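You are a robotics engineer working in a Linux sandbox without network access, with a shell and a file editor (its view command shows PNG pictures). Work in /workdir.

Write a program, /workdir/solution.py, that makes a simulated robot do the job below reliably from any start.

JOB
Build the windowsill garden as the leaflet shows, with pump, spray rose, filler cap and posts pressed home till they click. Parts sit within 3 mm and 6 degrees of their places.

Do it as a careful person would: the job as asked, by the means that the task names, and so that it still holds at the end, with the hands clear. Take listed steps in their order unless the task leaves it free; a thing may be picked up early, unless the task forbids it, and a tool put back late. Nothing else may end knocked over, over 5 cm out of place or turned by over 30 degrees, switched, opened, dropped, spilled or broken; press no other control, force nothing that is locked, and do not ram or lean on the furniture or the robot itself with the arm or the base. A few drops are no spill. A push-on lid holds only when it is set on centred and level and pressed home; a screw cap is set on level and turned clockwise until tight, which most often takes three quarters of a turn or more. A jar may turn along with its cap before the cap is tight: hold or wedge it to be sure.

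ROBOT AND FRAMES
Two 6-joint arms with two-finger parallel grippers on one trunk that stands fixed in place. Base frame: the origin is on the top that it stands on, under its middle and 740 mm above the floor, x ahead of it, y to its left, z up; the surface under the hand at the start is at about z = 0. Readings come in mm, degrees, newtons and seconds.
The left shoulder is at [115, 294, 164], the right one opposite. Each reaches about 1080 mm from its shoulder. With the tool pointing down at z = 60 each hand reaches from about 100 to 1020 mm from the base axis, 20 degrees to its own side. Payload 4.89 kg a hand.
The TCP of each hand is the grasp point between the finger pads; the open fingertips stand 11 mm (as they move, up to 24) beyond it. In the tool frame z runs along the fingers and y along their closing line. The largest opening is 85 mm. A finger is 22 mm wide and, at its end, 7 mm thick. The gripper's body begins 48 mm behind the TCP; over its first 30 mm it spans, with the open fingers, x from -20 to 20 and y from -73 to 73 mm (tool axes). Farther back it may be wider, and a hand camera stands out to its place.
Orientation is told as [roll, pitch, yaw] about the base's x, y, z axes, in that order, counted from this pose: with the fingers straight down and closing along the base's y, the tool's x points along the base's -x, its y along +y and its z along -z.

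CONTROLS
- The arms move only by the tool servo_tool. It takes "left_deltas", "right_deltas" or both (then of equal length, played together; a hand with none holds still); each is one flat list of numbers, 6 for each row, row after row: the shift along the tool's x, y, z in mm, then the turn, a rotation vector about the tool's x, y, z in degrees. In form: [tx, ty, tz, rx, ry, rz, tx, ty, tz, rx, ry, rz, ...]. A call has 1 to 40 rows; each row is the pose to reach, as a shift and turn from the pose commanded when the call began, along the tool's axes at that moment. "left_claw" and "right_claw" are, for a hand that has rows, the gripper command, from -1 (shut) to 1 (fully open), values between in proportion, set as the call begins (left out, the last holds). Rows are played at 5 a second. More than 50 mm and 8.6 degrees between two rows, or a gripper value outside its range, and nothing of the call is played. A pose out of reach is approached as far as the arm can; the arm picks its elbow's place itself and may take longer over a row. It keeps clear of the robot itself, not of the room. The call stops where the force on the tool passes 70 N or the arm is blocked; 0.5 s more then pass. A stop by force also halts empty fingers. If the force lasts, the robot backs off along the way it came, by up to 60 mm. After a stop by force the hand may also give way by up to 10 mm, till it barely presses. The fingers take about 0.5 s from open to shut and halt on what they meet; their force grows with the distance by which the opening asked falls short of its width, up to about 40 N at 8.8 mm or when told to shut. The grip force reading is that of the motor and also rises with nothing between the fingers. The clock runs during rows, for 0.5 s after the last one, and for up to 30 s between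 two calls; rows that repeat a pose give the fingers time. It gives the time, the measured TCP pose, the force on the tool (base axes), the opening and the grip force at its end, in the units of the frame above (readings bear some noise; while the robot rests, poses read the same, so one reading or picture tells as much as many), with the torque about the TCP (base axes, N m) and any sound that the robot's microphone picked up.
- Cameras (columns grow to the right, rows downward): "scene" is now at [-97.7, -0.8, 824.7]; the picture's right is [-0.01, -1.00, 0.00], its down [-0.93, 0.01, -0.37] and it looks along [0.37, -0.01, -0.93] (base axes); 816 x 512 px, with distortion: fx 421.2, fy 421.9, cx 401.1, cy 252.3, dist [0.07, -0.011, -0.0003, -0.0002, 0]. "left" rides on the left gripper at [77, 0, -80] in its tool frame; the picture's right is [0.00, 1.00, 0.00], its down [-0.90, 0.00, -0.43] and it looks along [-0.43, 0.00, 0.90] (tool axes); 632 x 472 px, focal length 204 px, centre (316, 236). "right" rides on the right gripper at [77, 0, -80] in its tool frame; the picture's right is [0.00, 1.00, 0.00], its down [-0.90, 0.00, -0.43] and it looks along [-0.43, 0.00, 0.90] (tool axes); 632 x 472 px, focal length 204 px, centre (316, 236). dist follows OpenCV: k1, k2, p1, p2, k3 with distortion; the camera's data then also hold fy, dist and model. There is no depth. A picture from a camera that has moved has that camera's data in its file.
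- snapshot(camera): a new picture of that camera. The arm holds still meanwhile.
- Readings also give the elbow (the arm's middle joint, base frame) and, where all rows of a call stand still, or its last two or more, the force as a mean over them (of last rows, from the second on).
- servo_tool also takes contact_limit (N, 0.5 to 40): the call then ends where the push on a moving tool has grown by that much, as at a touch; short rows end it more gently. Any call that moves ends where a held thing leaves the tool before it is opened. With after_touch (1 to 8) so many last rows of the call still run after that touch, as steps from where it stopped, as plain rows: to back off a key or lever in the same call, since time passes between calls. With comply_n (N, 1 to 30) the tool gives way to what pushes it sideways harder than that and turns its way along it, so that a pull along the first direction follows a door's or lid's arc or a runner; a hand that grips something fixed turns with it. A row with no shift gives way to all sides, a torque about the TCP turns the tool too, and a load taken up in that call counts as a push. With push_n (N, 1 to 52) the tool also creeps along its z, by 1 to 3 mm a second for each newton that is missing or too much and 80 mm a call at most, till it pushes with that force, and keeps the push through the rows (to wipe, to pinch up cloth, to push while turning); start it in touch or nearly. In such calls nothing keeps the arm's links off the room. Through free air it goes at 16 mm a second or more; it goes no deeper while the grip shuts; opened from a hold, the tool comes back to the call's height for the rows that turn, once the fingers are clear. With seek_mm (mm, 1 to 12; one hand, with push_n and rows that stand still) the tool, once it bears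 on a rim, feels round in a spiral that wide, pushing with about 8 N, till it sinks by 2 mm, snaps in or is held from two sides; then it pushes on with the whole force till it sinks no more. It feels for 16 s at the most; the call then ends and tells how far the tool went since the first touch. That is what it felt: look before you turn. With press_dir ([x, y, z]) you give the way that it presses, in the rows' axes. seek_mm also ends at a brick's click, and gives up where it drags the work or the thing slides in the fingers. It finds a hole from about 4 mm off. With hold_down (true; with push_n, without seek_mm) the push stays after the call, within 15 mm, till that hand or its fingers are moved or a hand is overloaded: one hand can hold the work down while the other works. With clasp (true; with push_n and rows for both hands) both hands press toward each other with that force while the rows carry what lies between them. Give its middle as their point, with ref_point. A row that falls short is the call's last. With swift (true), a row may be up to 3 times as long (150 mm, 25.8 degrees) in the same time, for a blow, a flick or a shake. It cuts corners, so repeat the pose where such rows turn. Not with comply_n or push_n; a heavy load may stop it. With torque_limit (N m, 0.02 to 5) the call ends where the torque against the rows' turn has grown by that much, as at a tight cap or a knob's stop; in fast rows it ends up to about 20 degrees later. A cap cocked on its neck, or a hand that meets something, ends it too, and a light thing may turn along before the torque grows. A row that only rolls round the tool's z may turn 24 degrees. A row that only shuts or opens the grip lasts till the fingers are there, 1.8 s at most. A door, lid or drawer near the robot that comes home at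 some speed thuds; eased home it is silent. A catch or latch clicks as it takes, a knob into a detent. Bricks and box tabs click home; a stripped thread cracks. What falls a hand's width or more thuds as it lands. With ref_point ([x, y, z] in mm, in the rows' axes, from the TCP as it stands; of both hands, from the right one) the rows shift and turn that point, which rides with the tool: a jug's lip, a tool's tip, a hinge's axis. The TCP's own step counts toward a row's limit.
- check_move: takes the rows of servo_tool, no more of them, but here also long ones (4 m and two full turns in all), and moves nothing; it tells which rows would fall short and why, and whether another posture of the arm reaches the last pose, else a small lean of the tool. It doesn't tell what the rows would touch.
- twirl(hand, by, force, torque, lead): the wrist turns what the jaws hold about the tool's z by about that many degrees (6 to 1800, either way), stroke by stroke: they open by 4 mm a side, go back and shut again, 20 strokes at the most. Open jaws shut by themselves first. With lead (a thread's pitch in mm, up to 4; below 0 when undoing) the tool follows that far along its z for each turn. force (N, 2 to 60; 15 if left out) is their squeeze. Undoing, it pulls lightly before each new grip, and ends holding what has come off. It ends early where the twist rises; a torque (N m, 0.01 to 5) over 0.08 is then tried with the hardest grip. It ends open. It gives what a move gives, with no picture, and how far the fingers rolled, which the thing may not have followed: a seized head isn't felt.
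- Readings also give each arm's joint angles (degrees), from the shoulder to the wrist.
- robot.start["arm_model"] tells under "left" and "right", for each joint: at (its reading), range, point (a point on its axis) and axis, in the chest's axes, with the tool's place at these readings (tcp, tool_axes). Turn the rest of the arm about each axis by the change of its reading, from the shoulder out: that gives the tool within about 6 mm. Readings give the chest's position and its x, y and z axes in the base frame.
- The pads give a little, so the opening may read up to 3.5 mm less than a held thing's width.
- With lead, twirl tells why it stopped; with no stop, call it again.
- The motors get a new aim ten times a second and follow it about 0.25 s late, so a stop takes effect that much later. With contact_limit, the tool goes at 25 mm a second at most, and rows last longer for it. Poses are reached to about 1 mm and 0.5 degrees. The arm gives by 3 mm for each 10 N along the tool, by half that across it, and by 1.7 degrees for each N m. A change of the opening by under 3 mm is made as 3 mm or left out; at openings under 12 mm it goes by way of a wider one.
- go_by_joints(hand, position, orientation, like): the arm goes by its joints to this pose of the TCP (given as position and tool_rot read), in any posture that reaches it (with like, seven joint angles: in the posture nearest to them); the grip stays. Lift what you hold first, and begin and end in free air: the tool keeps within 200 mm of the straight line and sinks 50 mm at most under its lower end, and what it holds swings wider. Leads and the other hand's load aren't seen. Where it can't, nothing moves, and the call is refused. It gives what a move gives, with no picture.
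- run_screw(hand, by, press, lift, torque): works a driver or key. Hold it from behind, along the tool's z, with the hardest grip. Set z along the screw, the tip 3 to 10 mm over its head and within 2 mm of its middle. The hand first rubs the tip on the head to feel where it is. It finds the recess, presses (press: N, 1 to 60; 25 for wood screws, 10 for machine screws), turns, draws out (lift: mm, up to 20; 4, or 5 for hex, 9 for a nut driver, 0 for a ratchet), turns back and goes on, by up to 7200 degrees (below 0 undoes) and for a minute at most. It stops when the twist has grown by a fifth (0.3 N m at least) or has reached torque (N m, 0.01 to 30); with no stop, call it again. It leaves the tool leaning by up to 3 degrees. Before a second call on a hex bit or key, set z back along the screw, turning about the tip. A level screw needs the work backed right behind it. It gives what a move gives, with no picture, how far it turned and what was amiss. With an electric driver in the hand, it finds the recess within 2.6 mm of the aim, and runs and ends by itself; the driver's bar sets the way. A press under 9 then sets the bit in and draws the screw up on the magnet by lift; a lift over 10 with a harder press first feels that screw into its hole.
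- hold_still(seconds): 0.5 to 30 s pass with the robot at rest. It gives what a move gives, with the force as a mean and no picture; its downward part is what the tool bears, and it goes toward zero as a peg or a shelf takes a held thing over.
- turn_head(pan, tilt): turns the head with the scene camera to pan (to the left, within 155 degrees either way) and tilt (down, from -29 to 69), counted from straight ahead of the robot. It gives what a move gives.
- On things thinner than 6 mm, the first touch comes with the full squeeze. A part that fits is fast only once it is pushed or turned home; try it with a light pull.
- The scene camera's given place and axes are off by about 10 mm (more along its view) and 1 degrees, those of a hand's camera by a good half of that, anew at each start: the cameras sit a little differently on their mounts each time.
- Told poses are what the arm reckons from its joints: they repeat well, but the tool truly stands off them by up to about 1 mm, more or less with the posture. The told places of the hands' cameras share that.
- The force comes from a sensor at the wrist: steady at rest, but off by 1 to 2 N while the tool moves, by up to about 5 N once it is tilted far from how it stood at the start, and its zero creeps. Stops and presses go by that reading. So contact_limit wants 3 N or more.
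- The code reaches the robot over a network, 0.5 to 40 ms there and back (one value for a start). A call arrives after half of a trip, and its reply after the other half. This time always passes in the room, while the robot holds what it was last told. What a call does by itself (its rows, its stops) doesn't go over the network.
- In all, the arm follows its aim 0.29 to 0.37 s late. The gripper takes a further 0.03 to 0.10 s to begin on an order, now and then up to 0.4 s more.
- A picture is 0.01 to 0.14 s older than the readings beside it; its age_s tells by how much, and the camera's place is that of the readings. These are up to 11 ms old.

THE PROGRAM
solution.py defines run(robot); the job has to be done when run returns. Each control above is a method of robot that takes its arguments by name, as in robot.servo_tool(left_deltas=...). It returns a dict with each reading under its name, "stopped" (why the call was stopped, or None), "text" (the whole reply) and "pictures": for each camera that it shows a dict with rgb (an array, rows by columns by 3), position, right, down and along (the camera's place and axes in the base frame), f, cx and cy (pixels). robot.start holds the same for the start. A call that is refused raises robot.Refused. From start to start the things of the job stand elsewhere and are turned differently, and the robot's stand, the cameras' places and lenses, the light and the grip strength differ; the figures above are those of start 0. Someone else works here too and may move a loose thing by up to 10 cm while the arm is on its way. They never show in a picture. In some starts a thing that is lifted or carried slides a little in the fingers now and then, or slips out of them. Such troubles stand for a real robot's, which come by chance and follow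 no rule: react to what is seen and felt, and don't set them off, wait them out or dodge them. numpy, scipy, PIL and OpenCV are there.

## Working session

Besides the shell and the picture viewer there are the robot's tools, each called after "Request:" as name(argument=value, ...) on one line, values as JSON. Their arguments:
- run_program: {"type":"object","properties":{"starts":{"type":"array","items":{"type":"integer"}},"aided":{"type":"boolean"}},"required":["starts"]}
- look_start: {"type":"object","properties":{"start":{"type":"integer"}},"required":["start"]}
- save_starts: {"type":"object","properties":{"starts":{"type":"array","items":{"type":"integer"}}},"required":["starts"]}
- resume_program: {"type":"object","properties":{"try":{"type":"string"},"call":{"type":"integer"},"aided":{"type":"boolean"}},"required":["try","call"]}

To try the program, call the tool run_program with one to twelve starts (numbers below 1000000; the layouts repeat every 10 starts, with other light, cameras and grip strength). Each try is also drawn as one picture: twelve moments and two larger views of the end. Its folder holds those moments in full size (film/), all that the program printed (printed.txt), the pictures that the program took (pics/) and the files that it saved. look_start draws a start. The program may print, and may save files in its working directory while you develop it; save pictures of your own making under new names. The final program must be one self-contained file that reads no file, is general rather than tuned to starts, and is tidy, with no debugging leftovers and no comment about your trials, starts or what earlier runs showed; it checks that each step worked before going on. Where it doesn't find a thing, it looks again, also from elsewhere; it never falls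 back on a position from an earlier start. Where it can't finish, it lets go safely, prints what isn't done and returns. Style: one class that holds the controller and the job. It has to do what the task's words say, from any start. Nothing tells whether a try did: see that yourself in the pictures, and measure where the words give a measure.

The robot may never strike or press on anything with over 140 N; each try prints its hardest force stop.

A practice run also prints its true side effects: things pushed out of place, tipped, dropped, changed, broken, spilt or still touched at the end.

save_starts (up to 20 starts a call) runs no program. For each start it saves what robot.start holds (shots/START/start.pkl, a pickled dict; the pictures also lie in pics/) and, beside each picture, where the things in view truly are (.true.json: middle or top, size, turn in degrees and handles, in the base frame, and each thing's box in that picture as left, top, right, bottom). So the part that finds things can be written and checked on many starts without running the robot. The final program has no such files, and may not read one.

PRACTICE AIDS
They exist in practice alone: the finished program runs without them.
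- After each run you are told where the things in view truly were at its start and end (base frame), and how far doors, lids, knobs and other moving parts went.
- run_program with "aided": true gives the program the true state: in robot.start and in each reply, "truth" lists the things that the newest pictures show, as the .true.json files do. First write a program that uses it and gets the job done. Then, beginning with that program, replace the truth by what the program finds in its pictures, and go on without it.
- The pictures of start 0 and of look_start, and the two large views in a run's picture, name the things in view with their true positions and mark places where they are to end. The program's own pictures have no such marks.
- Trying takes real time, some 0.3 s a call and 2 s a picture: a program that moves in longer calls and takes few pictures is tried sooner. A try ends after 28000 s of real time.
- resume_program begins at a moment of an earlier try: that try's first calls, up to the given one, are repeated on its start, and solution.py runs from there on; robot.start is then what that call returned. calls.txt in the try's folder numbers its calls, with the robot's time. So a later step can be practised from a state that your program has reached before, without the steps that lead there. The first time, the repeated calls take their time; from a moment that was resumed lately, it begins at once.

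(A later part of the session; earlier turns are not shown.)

```bash
cd /workdir && ls src dev && wc -l src/*
```

```text
dev:
__pycache__
bench.pkl
brief.py
build.sh
cal0.pkl
cal1.pkl
cal2.pkl
cal3.pkl
cal4.pkl
cal5.pkl
cal6.pkl
cal7.pkl
cal8.pkl
cal9.pkl
calB.py
f.sh
garden.py
harness.py
lib.py
m1.png
m2.png
meas.py
mkbench.py
mkworld.py
mont.py
mount3.pkl
o1
o2
sheet.py
t1.py
t10.py
t11.py
t12.py
t13.py
t14.py
t15.py
t16.py
t17.py
t18.py
t19.py
t2.py
t20.py
t21.py
t22.py
t23.py
t3.py
t4.py
t5.py
t6.py
t7.py
t8.py
t9.py
world0.pkl
world1.pkl
world2.pkl
world3.pkl
world4.pkl
world5.pkl
world6.pkl
world7.pkl
world8.pkl
world9.pkl

src:
00_head.py
05_math.py
07_shapes.py
08_parts.py
10_class.py
20_arm.py
30_motion.py
40_vision.py
45_detect.py
50_world.py
55_survey.py
60_grasp.py
70_handle.py
   40 src/00_head.py
   99 src/05_math.py
   60 src/07_shapes.py
  103 src/08_parts.py
   18 src/10_class.py
  149 src/20_arm.py
  109 src/30_motion.py
  266 src/40_vision.py
  132 src/45_detect.py
   78 src/50_world.py
  202 src/55_survey.py
  106 src/60_grasp.py
  282 src/70_handle.py
 1644 total
```

```bash
cd /workdir && cat src/00_head* src/05_math* src/07_shapes* src/08_parts* src/10_class*
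```

```text
"""Builds the windowsill garden with two arms, guided by the hand cameras and the wrist forces.

Lengths are in mm, angles in degrees, forces in N. A pose is a 4 x 4 matrix.
"""
from itertools import product
from types import SimpleNamespace

import cv2
import numpy as np
from scipy.optimize import least_squares
from scipy.spatial.transform import Rotation

HANDS = ('left', 'right')
UP = np.array([0.0, 0.0, 1.0])

# The right arm; the left one is its mirror image.
SHOULDER = np.array([60.0, -420.0, 163.9])
UPPER_ARM, FOREARM, WRIST_SIDE, WRIST_LINK, HAND_LENGTH = 425.0, 392.0, 134.0, 100.0, 242.1
JOINT_LOW = np.array([-166.0, -91.0, 9.0, -62.0, 14.0, -171.0])
JOINT_HIGH = np.array([166.0, 108.0, 158.0, 269.0, 166.0, 171.0])
JOINT_WEIGHT = np.array([1.0, 1.0, 0.7, 0.4, 0.4, 0.25])
PARKED = np.array([-25.0, -25.0, 80.0, 55.0, 90.0, -25.0])
PARKINGS = [PARKED + [turned, 0, 0, 0, 0, 0] for turned in (0, -50, 50)]
DOWNWARD = np.diag([-1.0, 1.0, -1.0, 1.0])
FULL_OPENING = 85.0
CAMERA = np.array([77.0, 0.0, -80.0])  # in the tool frame
SIGHT = np.array([-0.309, 0.0, 0.951])  # a line of sight that passes well clear of the fingers
TRAVEL_MARGIN = 12.0
PART_HEIGHT = 66.0  # travel stays above loose parts, wherever they are
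SURE = 0.6  # the score from which a sighting is believed

CLOSE = 370.0  # the range within which a picture tells the small parts apart
HOVER = 95.0  # how far above a grasp the hand comes to look
PLAY, RELEASE = 14.0, 8.0  # how much wider than a part the fingers open to take it and to let it go
BEYOND = 5.0  # how far past its expected end the hand feels for a contact
GIVE = np.array([0.15, 0.15, 0.3])  # of the arm along the tool's axes, in mm per N
# Where a part is tried, along the tool's x and y; the camera is least sure of x.
PROBES = sorted(((x + 0.55 * (row % 2), 0.9 * row) for x in np.arange(-3, 4) * 1.1 for row in range(-2, 3)),
                key=lambda probe: np.hypot(probe[0], 1.5 * probe[1]))[:16]


def shift(x=0.0, y=0.0, z=0.0):
    pose = np.eye(4)
    pose[:3, 3] = x, y, z
    return pose


def turn(axis, degrees):
    """The turn about 'x', 'y' or 'z'; an array of angles gives a stack of poses."""
    angle = np.radians(degrees)
    i, j = {'x': (1, 2), 'y': (2, 0), 'z': (0, 1)}[axis]
    pose = np.broadcast_to(np.eye(4), np.shape(angle) + (4, 4)).copy()
    pose[..., i, i] = pose[..., j, j] = np.cos(angle)
    pose[..., j, i] = np.sin(angle)
    pose[..., i, j] = -np.sin(angle)
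    return pose


def twist(six):
    """The pose given by a shift and a rotation vector."""
    pose = shift(*six[:3])
    pose[:3, :3] = Rotation.from_rotvec(six[3:], degrees=True).as_matrix()
    return pose


def untwist(pose):
    return np.r_[pose[:3, 3], Rotation.from_matrix(pose[:3, :3]).as_rotvec(degrees=True)]


def flat_poses(x, y, yaw, z=0.0):
    """Upright poses; arrays give a stack of them."""
    x, y, yaw, z = np.broadcast_arrays(x, y, yaw, z)
    poses = turn('z', yaw)
    poses[..., 0, 3], poses[..., 1, 3], poses[..., 2, 3] = x, y, z
    return poses


def inverse(pose):
    return np.linalg.inv(pose)


def carry(pose, points):
    """Points moved by a pose, or by each of a stack of poses."""
    return np.asarray(points, float) @ np.swapaxes(pose[..., :3, :3], -1, -2) + pose[..., None, :3, 3]


def heading(pose):
    return np.degrees(np.arctan2(pose[1, 0], pose[0, 0]))


def tilt_of(pose):
    return np.degrees(np.arccos(np.clip(pose[2, 2], -1, 1)))


def wrap(degrees):
    return (degrees + 180.0) % 360.0 - 180.0


def norm(vectors):
    return np.linalg.norm(vectors, axis=-1)


def balls(start, end, radius, count):
    """A row of balls (x, y, z, radius)."""
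    return np.c_[np.linspace(start, end, count), np.full(count, radius)]


def block(x, y, half_x, half_y, bottom, top, radius=0.0):
    """An upright box, grown sideways by radius: x, y, yaw, half sizes, radius, bottom, top."""
    return [x, y, 0.0, half_x, half_y, radius, bottom, top]


def drum(radius, bottom, top, x=0.0, y=0.0):
    return block(x, y, 0.0, 0.0, bottom, top, radius)


def distance_to_blocks(points, blocks):
    """The distance of each point to each block; below zero inside."""
    x, y, yaw, half_x, half_y, radius, bottom, top = np.asarray(blocks, np.float32).T
    px, py, pz = (np.asarray(points[..., k, None], np.float32) for k in range(3))
    cos, sin = np.cos(np.radians(yaw)), np.sin(np.radians(yaw))
    u = np.abs((px - x) * cos + (py - y) * sin) - half_x
    v = np.abs((py - y) * cos - (px - x) * sin) - half_y
    side = np.sqrt(np.maximum(u, 0) ** 2 + np.maximum(v, 0) ** 2) + np.minimum(np.maximum(u, v), 0) - radius
    height = np.maximum(bottom - pz, pz - top)
    return np.sqrt(np.maximum(side, 0) ** 2 + np.maximum(height, 0) ** 2) + np.minimum(np.maximum(side, height), 0)


def gap_between(centres_a, radii_a, centres_b, radii_b):
    """The least gap between two sets of balls, for each entry of a stack."""
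    squared = ((centres_a ** 2).sum(-1)[..., None] + (centres_b ** 2).sum(-1)[..., None, :]
               - 2 * centres_a @ np.swapaxes(centres_b, -1, -2))
    return (np.sqrt(np.maximum(squared, 0)) - radii_a[:, None] - radii_b).min(axis=(-1, -2))


def fingertip(opening):
    """How far the fingertips stand beyond the TCP."""
    return np.sqrt(57.5 ** 2 - (opening / 2 - 5.5) ** 2) - 33.0



def circle(radius, z, x=0.0, y=0.0, start=0.0, end=360.0):
    """Points along an arc, each with its direction."""
    count = int(np.clip(radius * (end - start) / 150, (end - start) / 20, 48))
    angle = np.radians(start + (np.arange(count) + 0.5) / count * (end - start))
    cos, sin = np.cos(angle), np.sin(angle)
    return np.c_[x + radius * cos, y + radius * sin, z + 0 * cos, -sin, cos, 0 * cos]


def line(start, end):
    """Points along a straight edge, each with its direction."""
    start, span = np.array(start, float), np.subtract(end, start)
    count = int(np.clip(norm(span) / 3, 3, 30))
    along = (np.arange(count)[:, None] + 0.5) / count
    return np.c_[start + along * span, np.tile(span / norm(span), (count, 1))]


def rectangle(half_x, half_y, z, corner=1.0, x=0.0, y=0.0):
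    """The straight parts of a level rectangle."""
    a, b = half_x - corner, half_y - corner
    edges = [line([x - a, y + side * half_y, z], [x + a, y + side * half_y, z]) for side in (-1, 1)]
    edges += [line([x + side * half_x, y - b, z], [x + side * half_x, y + b, z]) for side in (-1, 1)]
    return np.concatenate(edges)


def cuboid(half_x, half_y, bottom, top, corner=1.0):
    uprights = [line([a * half_x, b * half_y, bottom + corner], [a * half_x, b * half_y, top - corner])
                for a in (-1, 1) for b in (-1, 1)]
    return np.concatenate([rectangle(half_x, half_y, z, corner) for z in (bottom, top)] + uprights)


def shape(edges, blocks=(), cones=(), **more):
    """A thing as it stands upright on the origin.

    edges are its sharp edges, blocks fill it, cones are its round sides (radius and z, below and above).
    pieces span the convex parts that have its colour, marks are the edges by which it is searched for, and
    rests are the turns that lay it down in the ways it can rest. A hollow thing hides none of its edges.
    """
    blocks = list(blocks)
    for low_radius, bottom, high_radius, top in cones:
        slices = int(abs(high_radius - low_radius) / 1.5) + 1
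        radii, levels = np.linspace(low_radius, high_radius, slices + 1), np.linspace(bottom, top, slices + 1)
        blocks += [drum(min(radii[k:k + 2]), levels[k], levels[k + 1]) for k in range(slices)]
    edges = np.concatenate(edges)
    form = SimpleNamespace(edges=edges, blocks=np.array(blocks, float), cones=cones, hollow=False, colour=None,
                           pieces=[edges], marks=edges, rests=[], count=1, round=bool(cones))
    vars(form).update(more)
    form.pieces = [piece[:, :3] for piece in form.pieces]
    form.paint = np.concatenate(form.pieces)
    form.middle = form.paint.mean(0)
    hull = np.r_[edges[:, :3], form.paint]
    form.stances = [np.eye(4)] + [shift(*-carry(rest, [form.middle])[0, :2], -carry(rest, hull)[:, 2].min()) @ rest
                                  for rest in form.rests]
    sides = [line(turn('z', angle)[:3, :3] @ [cone[0], 0, cone[1]], turn('z', angle)[:3, :3] @ [cone[2], 0, cone[3]])[:, :3]
             for cone in cones for angle in (0, 120, 240)]
    hull, form.skin = np.concatenate([hull] + sides), hull[:1]
    while len(form.skin) < 48:
        form.skin = np.r_[form.skin, hull[None, norm(hull[:, None] - form.skin).min(1).argmax()]]
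    return form


def tank_shape():
    """The label is on the side toward -y."""
    edges = [rectangle(140, 70, 68, 14), rectangle(137.4, 67.4, 68, 12)]
    blocks = [block(0, 0, 140, 70, 0, 5)]
    for side in (-1, 1):
        edges += [circle(12.5, 50, side * 153, 0, -40 - side * 90, 220 - side * 90), circle(7, 50, side * 153)]
        blocks += [block(0, side * 68.5, 136, 1.5, 0, 68), block(side * 138.5, 0, 1.5, 66, 0, 68),
                   drum(12.5, 15, 50, side * 153)]
    marks = np.r_[rectangle(138.7, 68.7, 68, 14)[1::4], circle(8, 50, 153)[::5], circle(8, 50, -153)[::5]]
    label = np.array([(x, -70.5, z) for x in range(-100, 101, 25) for z in (25, 47)])
    return shape(edges, blocks, marks=marks, colour='green', pieces=[label])


def deck_shape():
    """The dipstick's hole is toward -y, the filler neck toward y."""
    holes = [circle(21, 12, x, y) for x, y in POD_PLACES]
    edges = [rectangle(140, 70, 12), circle(6.5, 12, 0, -44), circle(9.5, 22, 0, 44), rectangle(26.5, 6, 32)]
    blocks = [block(0, 0, 140, 70, 0, 12), block(0, 0, 26.5, 6, 12, 32), drum(11, 12, 22, 0, 44)]
    return shape(edges + holes, blocks, marks=np.r_[edges[0][2::5], np.concatenate(holes)[::4]], colour='green',
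                 pieces=[np.r_[edges[0], rectangle(140, 70, 6)]])


def leaflet_shape():
    """The sheet's foot lies along x; it leans back toward y."""
    corners = np.array([[-211, 0, 0], [211, 0, 0], [211, 150.7, 266], [-211, 150.7, 266]], float)
    edges = np.concatenate([line(corners[k - 1], corners[k]) for k in range(4)])
    blocks = [block(0, (z * 0.566 + 193) / 2, 211, (193 - z * 0.566) / 2, z, z + 19) for z in np.arange(14) * 19]
    return shape([edges], blocks, marks=edges[1::3], hollow=True)


def table_shape():
    """The table with what adjoins it: a bench with plants at one end, and a leaning board behind it."""
    blocks = [block(-925, 0, 300, 1500, 0, 165), block(-1000, 0, 250, 1500, 165, 330),
              block(-250, 640, 20, 25, 0, 240), block(250, 640, 20, 25, 0, 240), block(0, 1100, 600, 400, 0, 200)]
    blocks += [block(0, 690 - (z - 140) * 0.3, 292, 18, z, z + 42) for z in range(160, 400, 42)]
    return shape([rectangle(625, 476, 0, 20)], blocks, hollow=True)


def turned_shape(cones, lines=(), lean=0.0, painted=0, **more):
    """A round thing. lean is how its axis slopes when it lies; its colour begins with the cone painted."""
    rims = [[circle(cone[0], cone[1]), circle(cone[2], cone[3])] for cone in cones]
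    edges = [rims[0][0]] * (len(cones) > 1) + rims[-1] + [circle(*rim) for rim in lines]
    return shape(edges, cones=cones, pieces=[np.concatenate(pair) for pair in rims[painted:]],
                 rests=[turn('y', 90 - lean)] + [turn('y', 180)] * ('colour' in more), **more)


POST_FOOT = 26.0
POD_PLACES = [(x, y) for x in (-98, 98) for y in (-33, 33)]
SHAPES = {
    'table': table_shape(), 'tank': tank_shape(), 'deck': deck_shape(), 'leaflet': leaflet_shape(),
    'holder': shape([cuboid(75, 25, 0, 32)] + [circle(6.1, 32, x) for x in (-50, 0, 50)], [block(0, 0, 75, 25, 0, 32)],
                    marks=cuboid(75, 25, 0, 32)[::4]),
    'bar': shape([cuboid(166, 19, 0, 16), rectangle(140, 6.8, 16), circle(4.2, 16, -153), circle(4.2, 16, 153)],
                 [block(0, 0, 166, 19, 0, 16)], colour='green', pieces=[rectangle(140, 6.8, 16)],
                 marks=np.r_[rectangle(166, 19, 16)[::2], rectangle(140, 6.8, 16)[::2]]),
    'post': shape([circle(6.9, POST_FOOT), circle(6.9, 148), circle(2.5, 163)],
                  cones=[(5.5, 0, 5.5, POST_FOOT), (6.9, POST_FOOT, 6.9, 148), (3.7, 148, 3.7, 161)],
                  marks=np.concatenate([line([-75, y, 7], [75, y, 7])[::2] for y in (-7, 7)]),
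                  rests=[turn('y', 90)], count=2),
    'pump': shape([cuboid(21.4, 15.4, 0.5, 27.5, 2), circle(4.3, 39.6)], [block(0, 0, 21.4, 15.4, 0.5, 27.5)],
                  [(4.4, 28, 4.4, 39.6)], colour='black', pieces=[cuboid(21.4, 15.4, 0.5, 27.5, 0)],
                  rests=[turn('x', 90), turn('y', 90)], round=False),
    'rose': turned_shape([(9.3, 0, 9.3, 16.5), (14, 16.5, 14, 22.7)], lean=16, colour='blue',
                         blocks=[drum(11, 22, 25)]),
    'cap': turned_shape([(15.4, 0, 15.4, 17.5)], colour='yellow'),
    'dipstick': turned_shape([(5.9, 0, 5.9, 56), (10.5, 56, 10.5, 68)], lean=4.7, painted=1, colour='red'),
    'basket': turned_shape([(15, 0, 18.5, 33.7), (24.25, 33.7, 24.25, 45.5)], [(19.9, 45.5)], 15, colour='black', count=4),
    'pod': turned_shape([(13.3, 0, 16.7, 52.4)], lean=3.7, colour='brown', count=4, blocks=[drum(10, 52, 64)]),
    'dome': turned_shape([(27.6, 0, 27.6, 43)], count=4)}
DECK_FITTINGS = shape([circle(6.5, 12, 0, -44), circle(9.5, 22, 0, 44)], SHAPES['deck'].blocks)
SMALL_PARTS = ('rose', 'dipstick', 'cap', 'pod', 'basket', 'pump', 'dome')
RIVALS = {'pump': 'basket', 'basket': 'pump', 'cap': 'pod'}  # parts of much the same colour

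# How each part is taken, the best way first: its width there, the middle of the grip (x, z), how far the fingertips reach
# past that, and the part's axis along which the fingers close (None for a round part).
GRIPS = {'pump': [(32, 0, 17, 7, 1), (44, 0, 17, 7, 0)], 'rose': [(28, 0, 19.5, 9, None)],
         'deck': [(12, 0, 24, 9, 1)], 'cap': [(31, 0, 11, 6, None)], 'dipstick': [(21, 0, 62, 3.5, None)],
         'basket': [(48.5, 0, 40, 3.5, None)], 'pod': [(33, 0, 50, 4, None)], 'dome': [(55, 0, 32, 10, None)],
         'post': [(13.8, 0, 128, 14, None)], 'bar': [(38, x, 9, 6, 1) for x in (0, -35, 35)]}
SEAT_TILT = {'dome': 16, 'post': 65, 'dipstick': 65, 'deck': 35, 'bar': 35}
SQUEEZE = {'pod': 3.0, 'dome': 3.5, 'basket': 4.0}  # how far under its width a frail part is gripped
# How far each part goes into its seat, and how much of that may be left when it first bears.
ENTRY = {'pump': (6, 2.3), 'rose': (12, 8), 'deck': (7, 2.3), 'cap': (9, 5), 'dipstick': (55, 50), 'basket': (34, 25),
         'pod': (43, 35), 'dome': (12, 4), 'post': (POST_FOOT, 20), 'bar': (16, 3)}
CLICKING = ('pump', 'rose', 'cap', 'post')
SYMMETRY = {'pump': 180, 'bar': 180, 'deck': 360}

# Ranges of red over green and of blue over both, as logarithms of ratios to the table's.
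COLOURS = {'blue': [(-3, 0.1), (0.3, 3)], 'green': [(-3, -0.2), (-1, 0.0)], 'red': [(0.6, 3), (-3, 0)],
           'yellow': [(-0.2, 0.75), (-3, -0.3)], 'brown': [(-0.1, 0.85), (-1.3, -0.33)],
           'black': [(-0.25, 0.6), (-0.3, 0.4)]}
MAST = np.array([drum(45, 0, 70), block(-27, -10, 97, 35, 60, 100)]
                + [drum(22, z, z + 40, -14 - (z - 80) * 0.2) for z in range(100, 900, 40)])

# The leaflet's steps: the part, what it is seated on, and its place in the tank's frame.
DECK_TOP = 73.0
STEPS = ([('pump', 'tank', (0, 0, 6)), ('rose', 'pump', (0, 0, 34)), ('deck', 'tank', (0, 0, DECK_TOP - 12)),
          ('cap', 'deck', (0, 44, DECK_TOP + 1)), ('dipstick', 'deck', (0, -44, DECK_TOP - 55))]
         + [(kind, host, (x, y, DECK_TOP + z)) for kind, host, z in
            (('basket', 'deck', -34), ('pod', 'basket', -31), ('dome', 'basket', 0)) for x, y in POD_PLACES]
         + [('post', 'tank', (x, 0, 50 - POST_FOOT)) for x in (-153, 153)] + [('bar', 'tank', (0, 0, 172))])

class GardenBuilder:
    def __init__(self, robot):
        self.robot = robot
        self.state = robot.start
        self.aim = {hand: self.tool(hand) for hand in HANDS}
        self.unloaded = {hand: self.force(hand) for hand in HANDS}
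        self.random = np.random.default_rng(0)
        self.mount = {hand: np.eye(4) for hand in HANDS}
        self.table_tone = {}
        self.things = []
        self.ghosts = []
        self.carried = None
        self.heard = ''
        self.views = []
        self.sought = []
        self.table = self.tank = None
```

```bash
cd /workdir && cat src/20_arm* src/30_motion*
```

```text
    # ------------------------------------------------------------------ arm model

    @staticmethod
    def mirror(hand):
        return np.diag([1.0, 1.0 if hand == 'right' else -1.0, 1.0, 1.0])

    def links(self, hand, joints):
        """The poses of shoulder, upper arm, forearm, wrist and tool for a stack of joint angles."""
        q = np.atleast_2d(joints).T
        shoulder = shift(*SHOULDER) @ turn('z', q[0])
        upper = shoulder @ turn('y', q[1])
        fore = upper @ shift(z=UPPER_ARM) @ turn('y', q[2])
        wrist = fore @ shift(0, WRIST_SIDE, FOREARM) @ turn('y', -q[3])
        tool = wrist @ shift(WRIST_LINK) @ turn('x', 90 - q[4]) @ turn('z', -q[5]) @ DOWNWARD @ shift(z=HAND_LENGTH)
        side = self.mirror(hand)
        return [side @ shoulder, side @ upper, side @ fore, side @ wrist, side @ tool @ side]

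    def postures(self, hand, poses):
        """The joint angles that put the tool at each pose; NaN where it is out of reach."""
        side = self.mirror(hand)
        poses = side @ np.reshape(poses, (-1, 4, 4)) @ side
        centre = poses[:, :3, 3] - HAND_LENGTH * poses[:, :3, 2] - SHOULDER
        with np.errstate(invalid='ignore'):
            radial = np.sqrt(centre[:, 0] ** 2 + centre[:, 1] ** 2 - WRIST_SIDE ** 2)
            pan = np.degrees(np.arctan2(centre[:, 1], centre[:, 0]) - np.arctan2(WRIST_SIDE, radial))
            rest = turn('z', -pan) @ poses @ DOWNWARD
            pitch = np.arctan2(rest[:, 0, 2], rest[:, 2, 2])
            out, up = radial - WRIST_LINK * np.cos(pitch), centre[:, 2] + WRIST_LINK * np.sin(pitch)
            elbow = np.arccos((out ** 2 + up ** 2 - UPPER_ARM ** 2 - FOREARM ** 2) / (2 * UPPER_ARM * FOREARM))
            lift = np.arctan2(out, up) - np.arctan2(FOREARM * np.sin(elbow), UPPER_ARM + FOREARM * np.cos(elbow))
            joints = np.degrees(np.stack([np.radians(wrap(pan)), lift, elbow, lift + elbow - pitch,
                                          np.arccos(np.clip(-rest[:, 1, 2], -1, 1)),
                                          -np.arctan2(rest[:, 1, 0], rest[:, 1, 1])], 1))
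            joints[~((joints >= JOINT_LOW) & (joints <= JOINT_HIGH)).all(1) | (radial < 40)] = np.nan
        return joints

    @staticmethod
    def hand_balls(opening):
        """Balls that cover the fingers, the gripper's body and the camera, in the tool frame."""
        tip, inner = fingertip(opening), opening / 2
        finger = np.r_[balls([-7.5, inner + 3.5, tip - 3.5], [7.5, inner + 3.5, tip - 3.5], 3.8, 3),
                       balls([-4.5, inner + 6.5, tip - 13], [-4.5, inner + 6.5, tip - 35], 7, 3),
                       balls([4.5, inner + 6.5, tip - 13], [4.5, inner + 6.5, tip - 35], 7, 3),
                       [[0, inner + 16, tip - 54, 16], [0, 52, -72, 21], [0, 18, -72, 24]]]
        body = np.r_[balls([0, 0, -115], [0, 0, -185], 42, 3), [[-42, 0, -105, 28], [81, 0, -100, 22], [52, 0, -114, 14]]]
        return np.r_[finger, finger * [1, -1, 1, 1], body]

    def arm_balls(self, hand, joints, opening, load=None):
        """Centres and radii of the balls that cover shoulder, upper arm, forearm, wrist and hand."""
        covers = [np.r_[balls([0, 0, -90], [0, 0, 0], 66, 3), balls([0, 50, 0], [0, 150, 0], 62, 3)],
                  np.r_[balls([0, 138, 60], [0, 138, 365], 52, 7), balls([0, 25, 425], [0, 145, 425], 60, 3)],
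                  np.r_[[[0, 7, 55, 54]], balls([0, 7, 105], [0, 7, 345], 43, 6)],
                  np.r_[balls([0, -140, 0], [0, -45, 0], 43, 3), balls([-20, 0, 0], [105, 0, 0], 44, 4)],
                  np.r_[self.hand_balls(opening), balls([0, 0, -220], [0, 0, -260], 43, 2)]]
        if load is not None:
            covers[-1] = np.r_[covers[-1], load]
        return [(carry(link, cover[:, :3]), cover[:, 3]) for link, cover in zip(self.links(hand, joints), covers)]

    def clearance(self, hand, joints, blocks, opening=FULL_OPENING, load=None, floor=0.0, beside=PARKED):
        """The least gap to the blocks, the floor and the robot itself, for each set of joint angles.

        beside is the posture of the other arm.
        """
        shoulder, upper, fore, wrist, tool = self.arm_balls(hand, joints, opening, load)
        others = self.arm_balls(self.other(hand), beside, FULL_OPENING)
        centres = np.concatenate([part[0] for part in (upper, fore, wrist, tool)], 1)
        radii = np.concatenate([part[1] for part in (upper, fore, wrist, tool)])
        # The links get more room than the fingers.
        radii = radii + np.where(radii > 30, 10.0, 0.0)
        gaps = [(distance_to_blocks(centres, blocks).min(-1) - radii).min(-1),
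                (distance_to_blocks(shoulder[0][:, -1], blocks) - shoulder[1][-1]).min(-1),
                (centres[..., 2] - radii).min(-1) - floor,
                gap_between(centres, radii, np.concatenate([part[0] for part in others], 1),
                            np.concatenate([part[1] for part in others])) - 15]
        for outer, inner in ((tool, fore), (tool, upper), (tool, shoulder), (wrist, upper), (wrist, shoulder),
                             (fore, shoulder)):
            gaps.append(gap_between(*outer, *inner) - 6)
        return np.min(gaps, 0)

    # ------------------------------------------------------------------ planning

    @staticmethod
    def between(start, end, step=2.0):
        count = int(np.abs((end - start) * JOINT_WEIGHT).max() / step) + 2
        return np.linspace(start, end, count)

    def plan(self, hand, start, goal, blocks, opening, load):
        """Corner points of a clear way through joint space, or None."""
        def gaps(joints):
            return self.clearance(hand, joints, blocks, opening, load, PART_HEIGHT, self.joints(self.other(hand)))

        ends = gaps([start, goal])

        def free(a, b):
            way = self.between(a, b, 1.0)
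            # Close to an end that lies in a narrow place, the way may be as narrow as that end.
            needed = np.full(len(way), TRAVEL_MARGIN)
            for end, gap in zip((start, goal), ends):
                needed = np.minimum(needed, gap - 0.5 + np.abs((way - end) * JOINT_WEIGHT).max(1))
            radial = UPPER_ARM * np.sin(np.radians(way[:, 1])) + FOREARM * np.sin(np.radians(way[:, 1] + way[:, 2]))
            if (radial + WRIST_LINK * np.cos(np.radians(way[:, 1] + way[:, 2] - way[:, 3]))).min() < 35:
                return False
            return all((gaps(way[k::4]) >= needed[k::4]).all() for k in range(min(4, len(way))))

        def raised(joints, height):
            """The posture with the tool at that height, drawn in toward the shoulder if need be."""
            pose = self.links(hand, joints)[-1][0]
            inward = carry(self.mirror(hand), [SHOULDER])[0, :2] - pose[:2, 3]
            for drawn in (0, 40, 90, 160):
                lifted = shift(*(inward * drawn / norm(inward)), max(height - pose[2, 3], 0)) @ pose
                found = self.postures(hand, lifted)[0]
                if np.isfinite(found).all():
                    return found
            return joints

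        for height in (-np.inf, 130, 170, 220, 280, 350, 430, 520):
            way = [start, raised(start, height), raised(goal, height), goal]
            if all(free(a, b) for a, b in zip(way, way[1:])):
                return self.straighten(way, free)
        trees = [[(start, None)], [(goal, None)]]
        for attempt in range(1500):
            aim = self.random.uniform(JOINT_LOW, JOINT_HIGH)
            aim[3:5] = np.clip([aim[1] + aim[2], 90] + self.random.normal(0, 25, 2), JOINT_LOW[3:5], JOINT_HIGH[3:5])
            for second, tree in enumerate(trees[::1 - 2 * (attempt % 2)]):
                spans = norm((np.array([node[0] for node in tree]) - aim) * JOINT_WEIGHT)
                near = int(spans.argmin())
                if not second:
                    aim = tree[near][0] + (aim - tree[near][0]) * min(1.0, self.random.uniform(5, 35) / spans[near])
                if not free(tree[near][0], aim):
                    break
                tree.append((aim, near))
            else:
                halves = [[], []]
                for half, tree in zip(halves, trees):
                    index = len(tree) - 1
                    while index is not None:
                        half.append(tree[index][0])
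                        index = tree[index][1]
                return self.straighten(halves[0][::-1] + halves[1][1:], free)
        return None

    @staticmethod
    def straighten(way, free):
        kept, index = [way[0]], 0
        while index < len(way) - 1:
            index = next(k for k in range(len(way) - 1, index, -1) if k == index + 1 or free(way[index], way[k]))
            kept.append(way[index])
        return kept

    # ------------------------------------------------------------------ readings and motion

    @staticmethod
    def other(hand):
        return 'left' if hand == 'right' else 'right'

    def tool(self, hand):
        pose = shift(*self.state[hand + '_position'])
        pose[:3, :3] = Rotation.from_euler('xyz', self.state[hand + '_tool_rot'], degrees=True).as_matrix()
        return pose @ DOWNWARD

    def joints(self, hand):
        return np.delete(np.array(self.state[hand + '_joint angles'], float), 2)

    def opening(self, hand):
        return float(self.state[hand + '_finger_gap'])

    def force(self, hand):
        return np.array(self.state.get(hand + '_mean force', self.state[hand + '_ft_force']), float)

    def load(self, hand):
        """The force on a hand beyond what it read when it last rested in free air."""
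        return self.force(hand) - self.unloaded[hand]

    def call(self, control, **arguments):
        self.state = getattr(self.robot, control)(**arguments)
        self.heard += self.state.get('heard') or ''

    def rest(self, hand):
        """Lets a hand come to rest in free air."""
        self.call('hold_still', seconds=0.5)
        self.aim[hand], self.unloaded[hand] = self.tool(hand), self.force(hand)

    def away(self, hand, pose):
        error = untwist(inverse(self.tool(hand)) @ pose)
        return norm(error[:3]) > 4 or norm(error[3:]) > 2

    def play(self, hand, poses, opening=None, **options):
        """Plays tool poses as the rows of servo_tool; tells why it was stopped, or None."""
        for first in range(0, len(poses), 40):
            some = poses[first:first + 40]
            rows = np.array([untwist(inverse(self.aim[hand]) @ pose) for pose in some])
            options[hand + '_deltas'] = [round(float(value), 4) for value in rows.ravel()]
            if opening is not None:
                options[hand + '_claw'] = float(np.clip(2 * opening / FULL_OPENING - 1, -1, 1))
            self.call('servo_tool', **options)
            self.aim[hand], stopped = some[-1], self.state['stopped']
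            if stopped:
                self.aim[hand] = self.tool(hand) @ shift(*-GIVE * (self.load(hand) @ self.tool(hand)[:3, :3]))
                if self.carried and 'left the tool' in stopped:
                    raise InterruptedError(stopped)
                return stopped
            if self.away(hand, some[-1]) and norm(self.load(hand)) < 6:
                self.rest(hand)
                if self.away(hand, some[-1]):
                    return 'out of reach'
        return None

    def glide(self, hand, goal, step=20.0, **options):
        """Moves the tool along a straight line."""
        start = self.aim[hand]
        move = untwist(inverse(start) @ goal)
        count = int(max(norm(move[:3]) / step, norm(move[3:]) / 5.0)) + 1
        return self.play(hand, [start @ twist(move * k / count) for k in range(1, count + 1)] + [goal], **options)

    def set_opening(self, hand, opening):
        return self.play(hand, [self.aim[hand]] * 3, opening)

    def follow(self, hand, way, pace):
        """Moves along corner points in joint space, easing into each; pace is the longest row in mm."""
        rows = []
        for start, end in zip(way, way[1:]):
            joints = self.between(start, end, 0.5)
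            poses = self.links(hand, joints)[-1]
            steps = np.array([untwist(inverse(a) @ b) for a, b in zip(poses, poses[1:])])
            effort = np.max([norm(steps[:, :3]) / pace, norm(steps[:, 3:]) / 7.0,
                             np.abs(np.diff(joints, axis=0)).max(1) / 9.0], 0)
            done = np.r_[0, np.cumsum(effort)]
            speeds = np.r_[0.35, 0.7, np.ones(max(int(done[-1]) - 1, 0)), 0.7, 0.35]
            shares = np.interp(np.cumsum(speeds) / speeds.sum() * done[-1], done, np.linspace(0, 1, len(done)))
            rows += list(self.links(hand, start + shares[:, None] * (end - start))[-1])
        return self.play(hand, rows + rows[-1:])

    def travel(self, hand, goal, load=None):
        """Takes the tool to a pose on a way that is clear of all that is known."""
        target = self.postures(hand, goal)[0]
        for _ in range(3 if np.isfinite(target).all() else 0):
            way = self.plan(hand, self.joints(hand), target, self.obstacles(), self.opening(hand), load)
            if way is None:
                break
            stopped = self.follow(hand, way, 45.0 if load is None else 35.0)
            if not stopped:
                return True
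        return False

    def parked(self, hand, posture=PARKED):
        return np.abs(self.joints(hand) - posture).max() < 3

    def park(self, hand, posture=PARKED):
        return self.parked(hand, posture) or self.travel(hand, self.links(hand, posture)[-1][0])

    def rise(self, hand):
        """Lifts a hand straight out of surroundings that are not known yet."""
        pose = self.tool(hand)
        inward = carry(self.mirror(hand), [SHOULDER])[0, :2] - pose[:2, 3]
        drawn = inward * max(1 - 560 / norm(inward), 0)
        self.glide(hand, shift(z=max(340 - pose[2, 3], 0)) @ pose, 40)
        self.glide(hand, shift(*drawn, 470 - pose[2, 3]) @ pose, 40)
```

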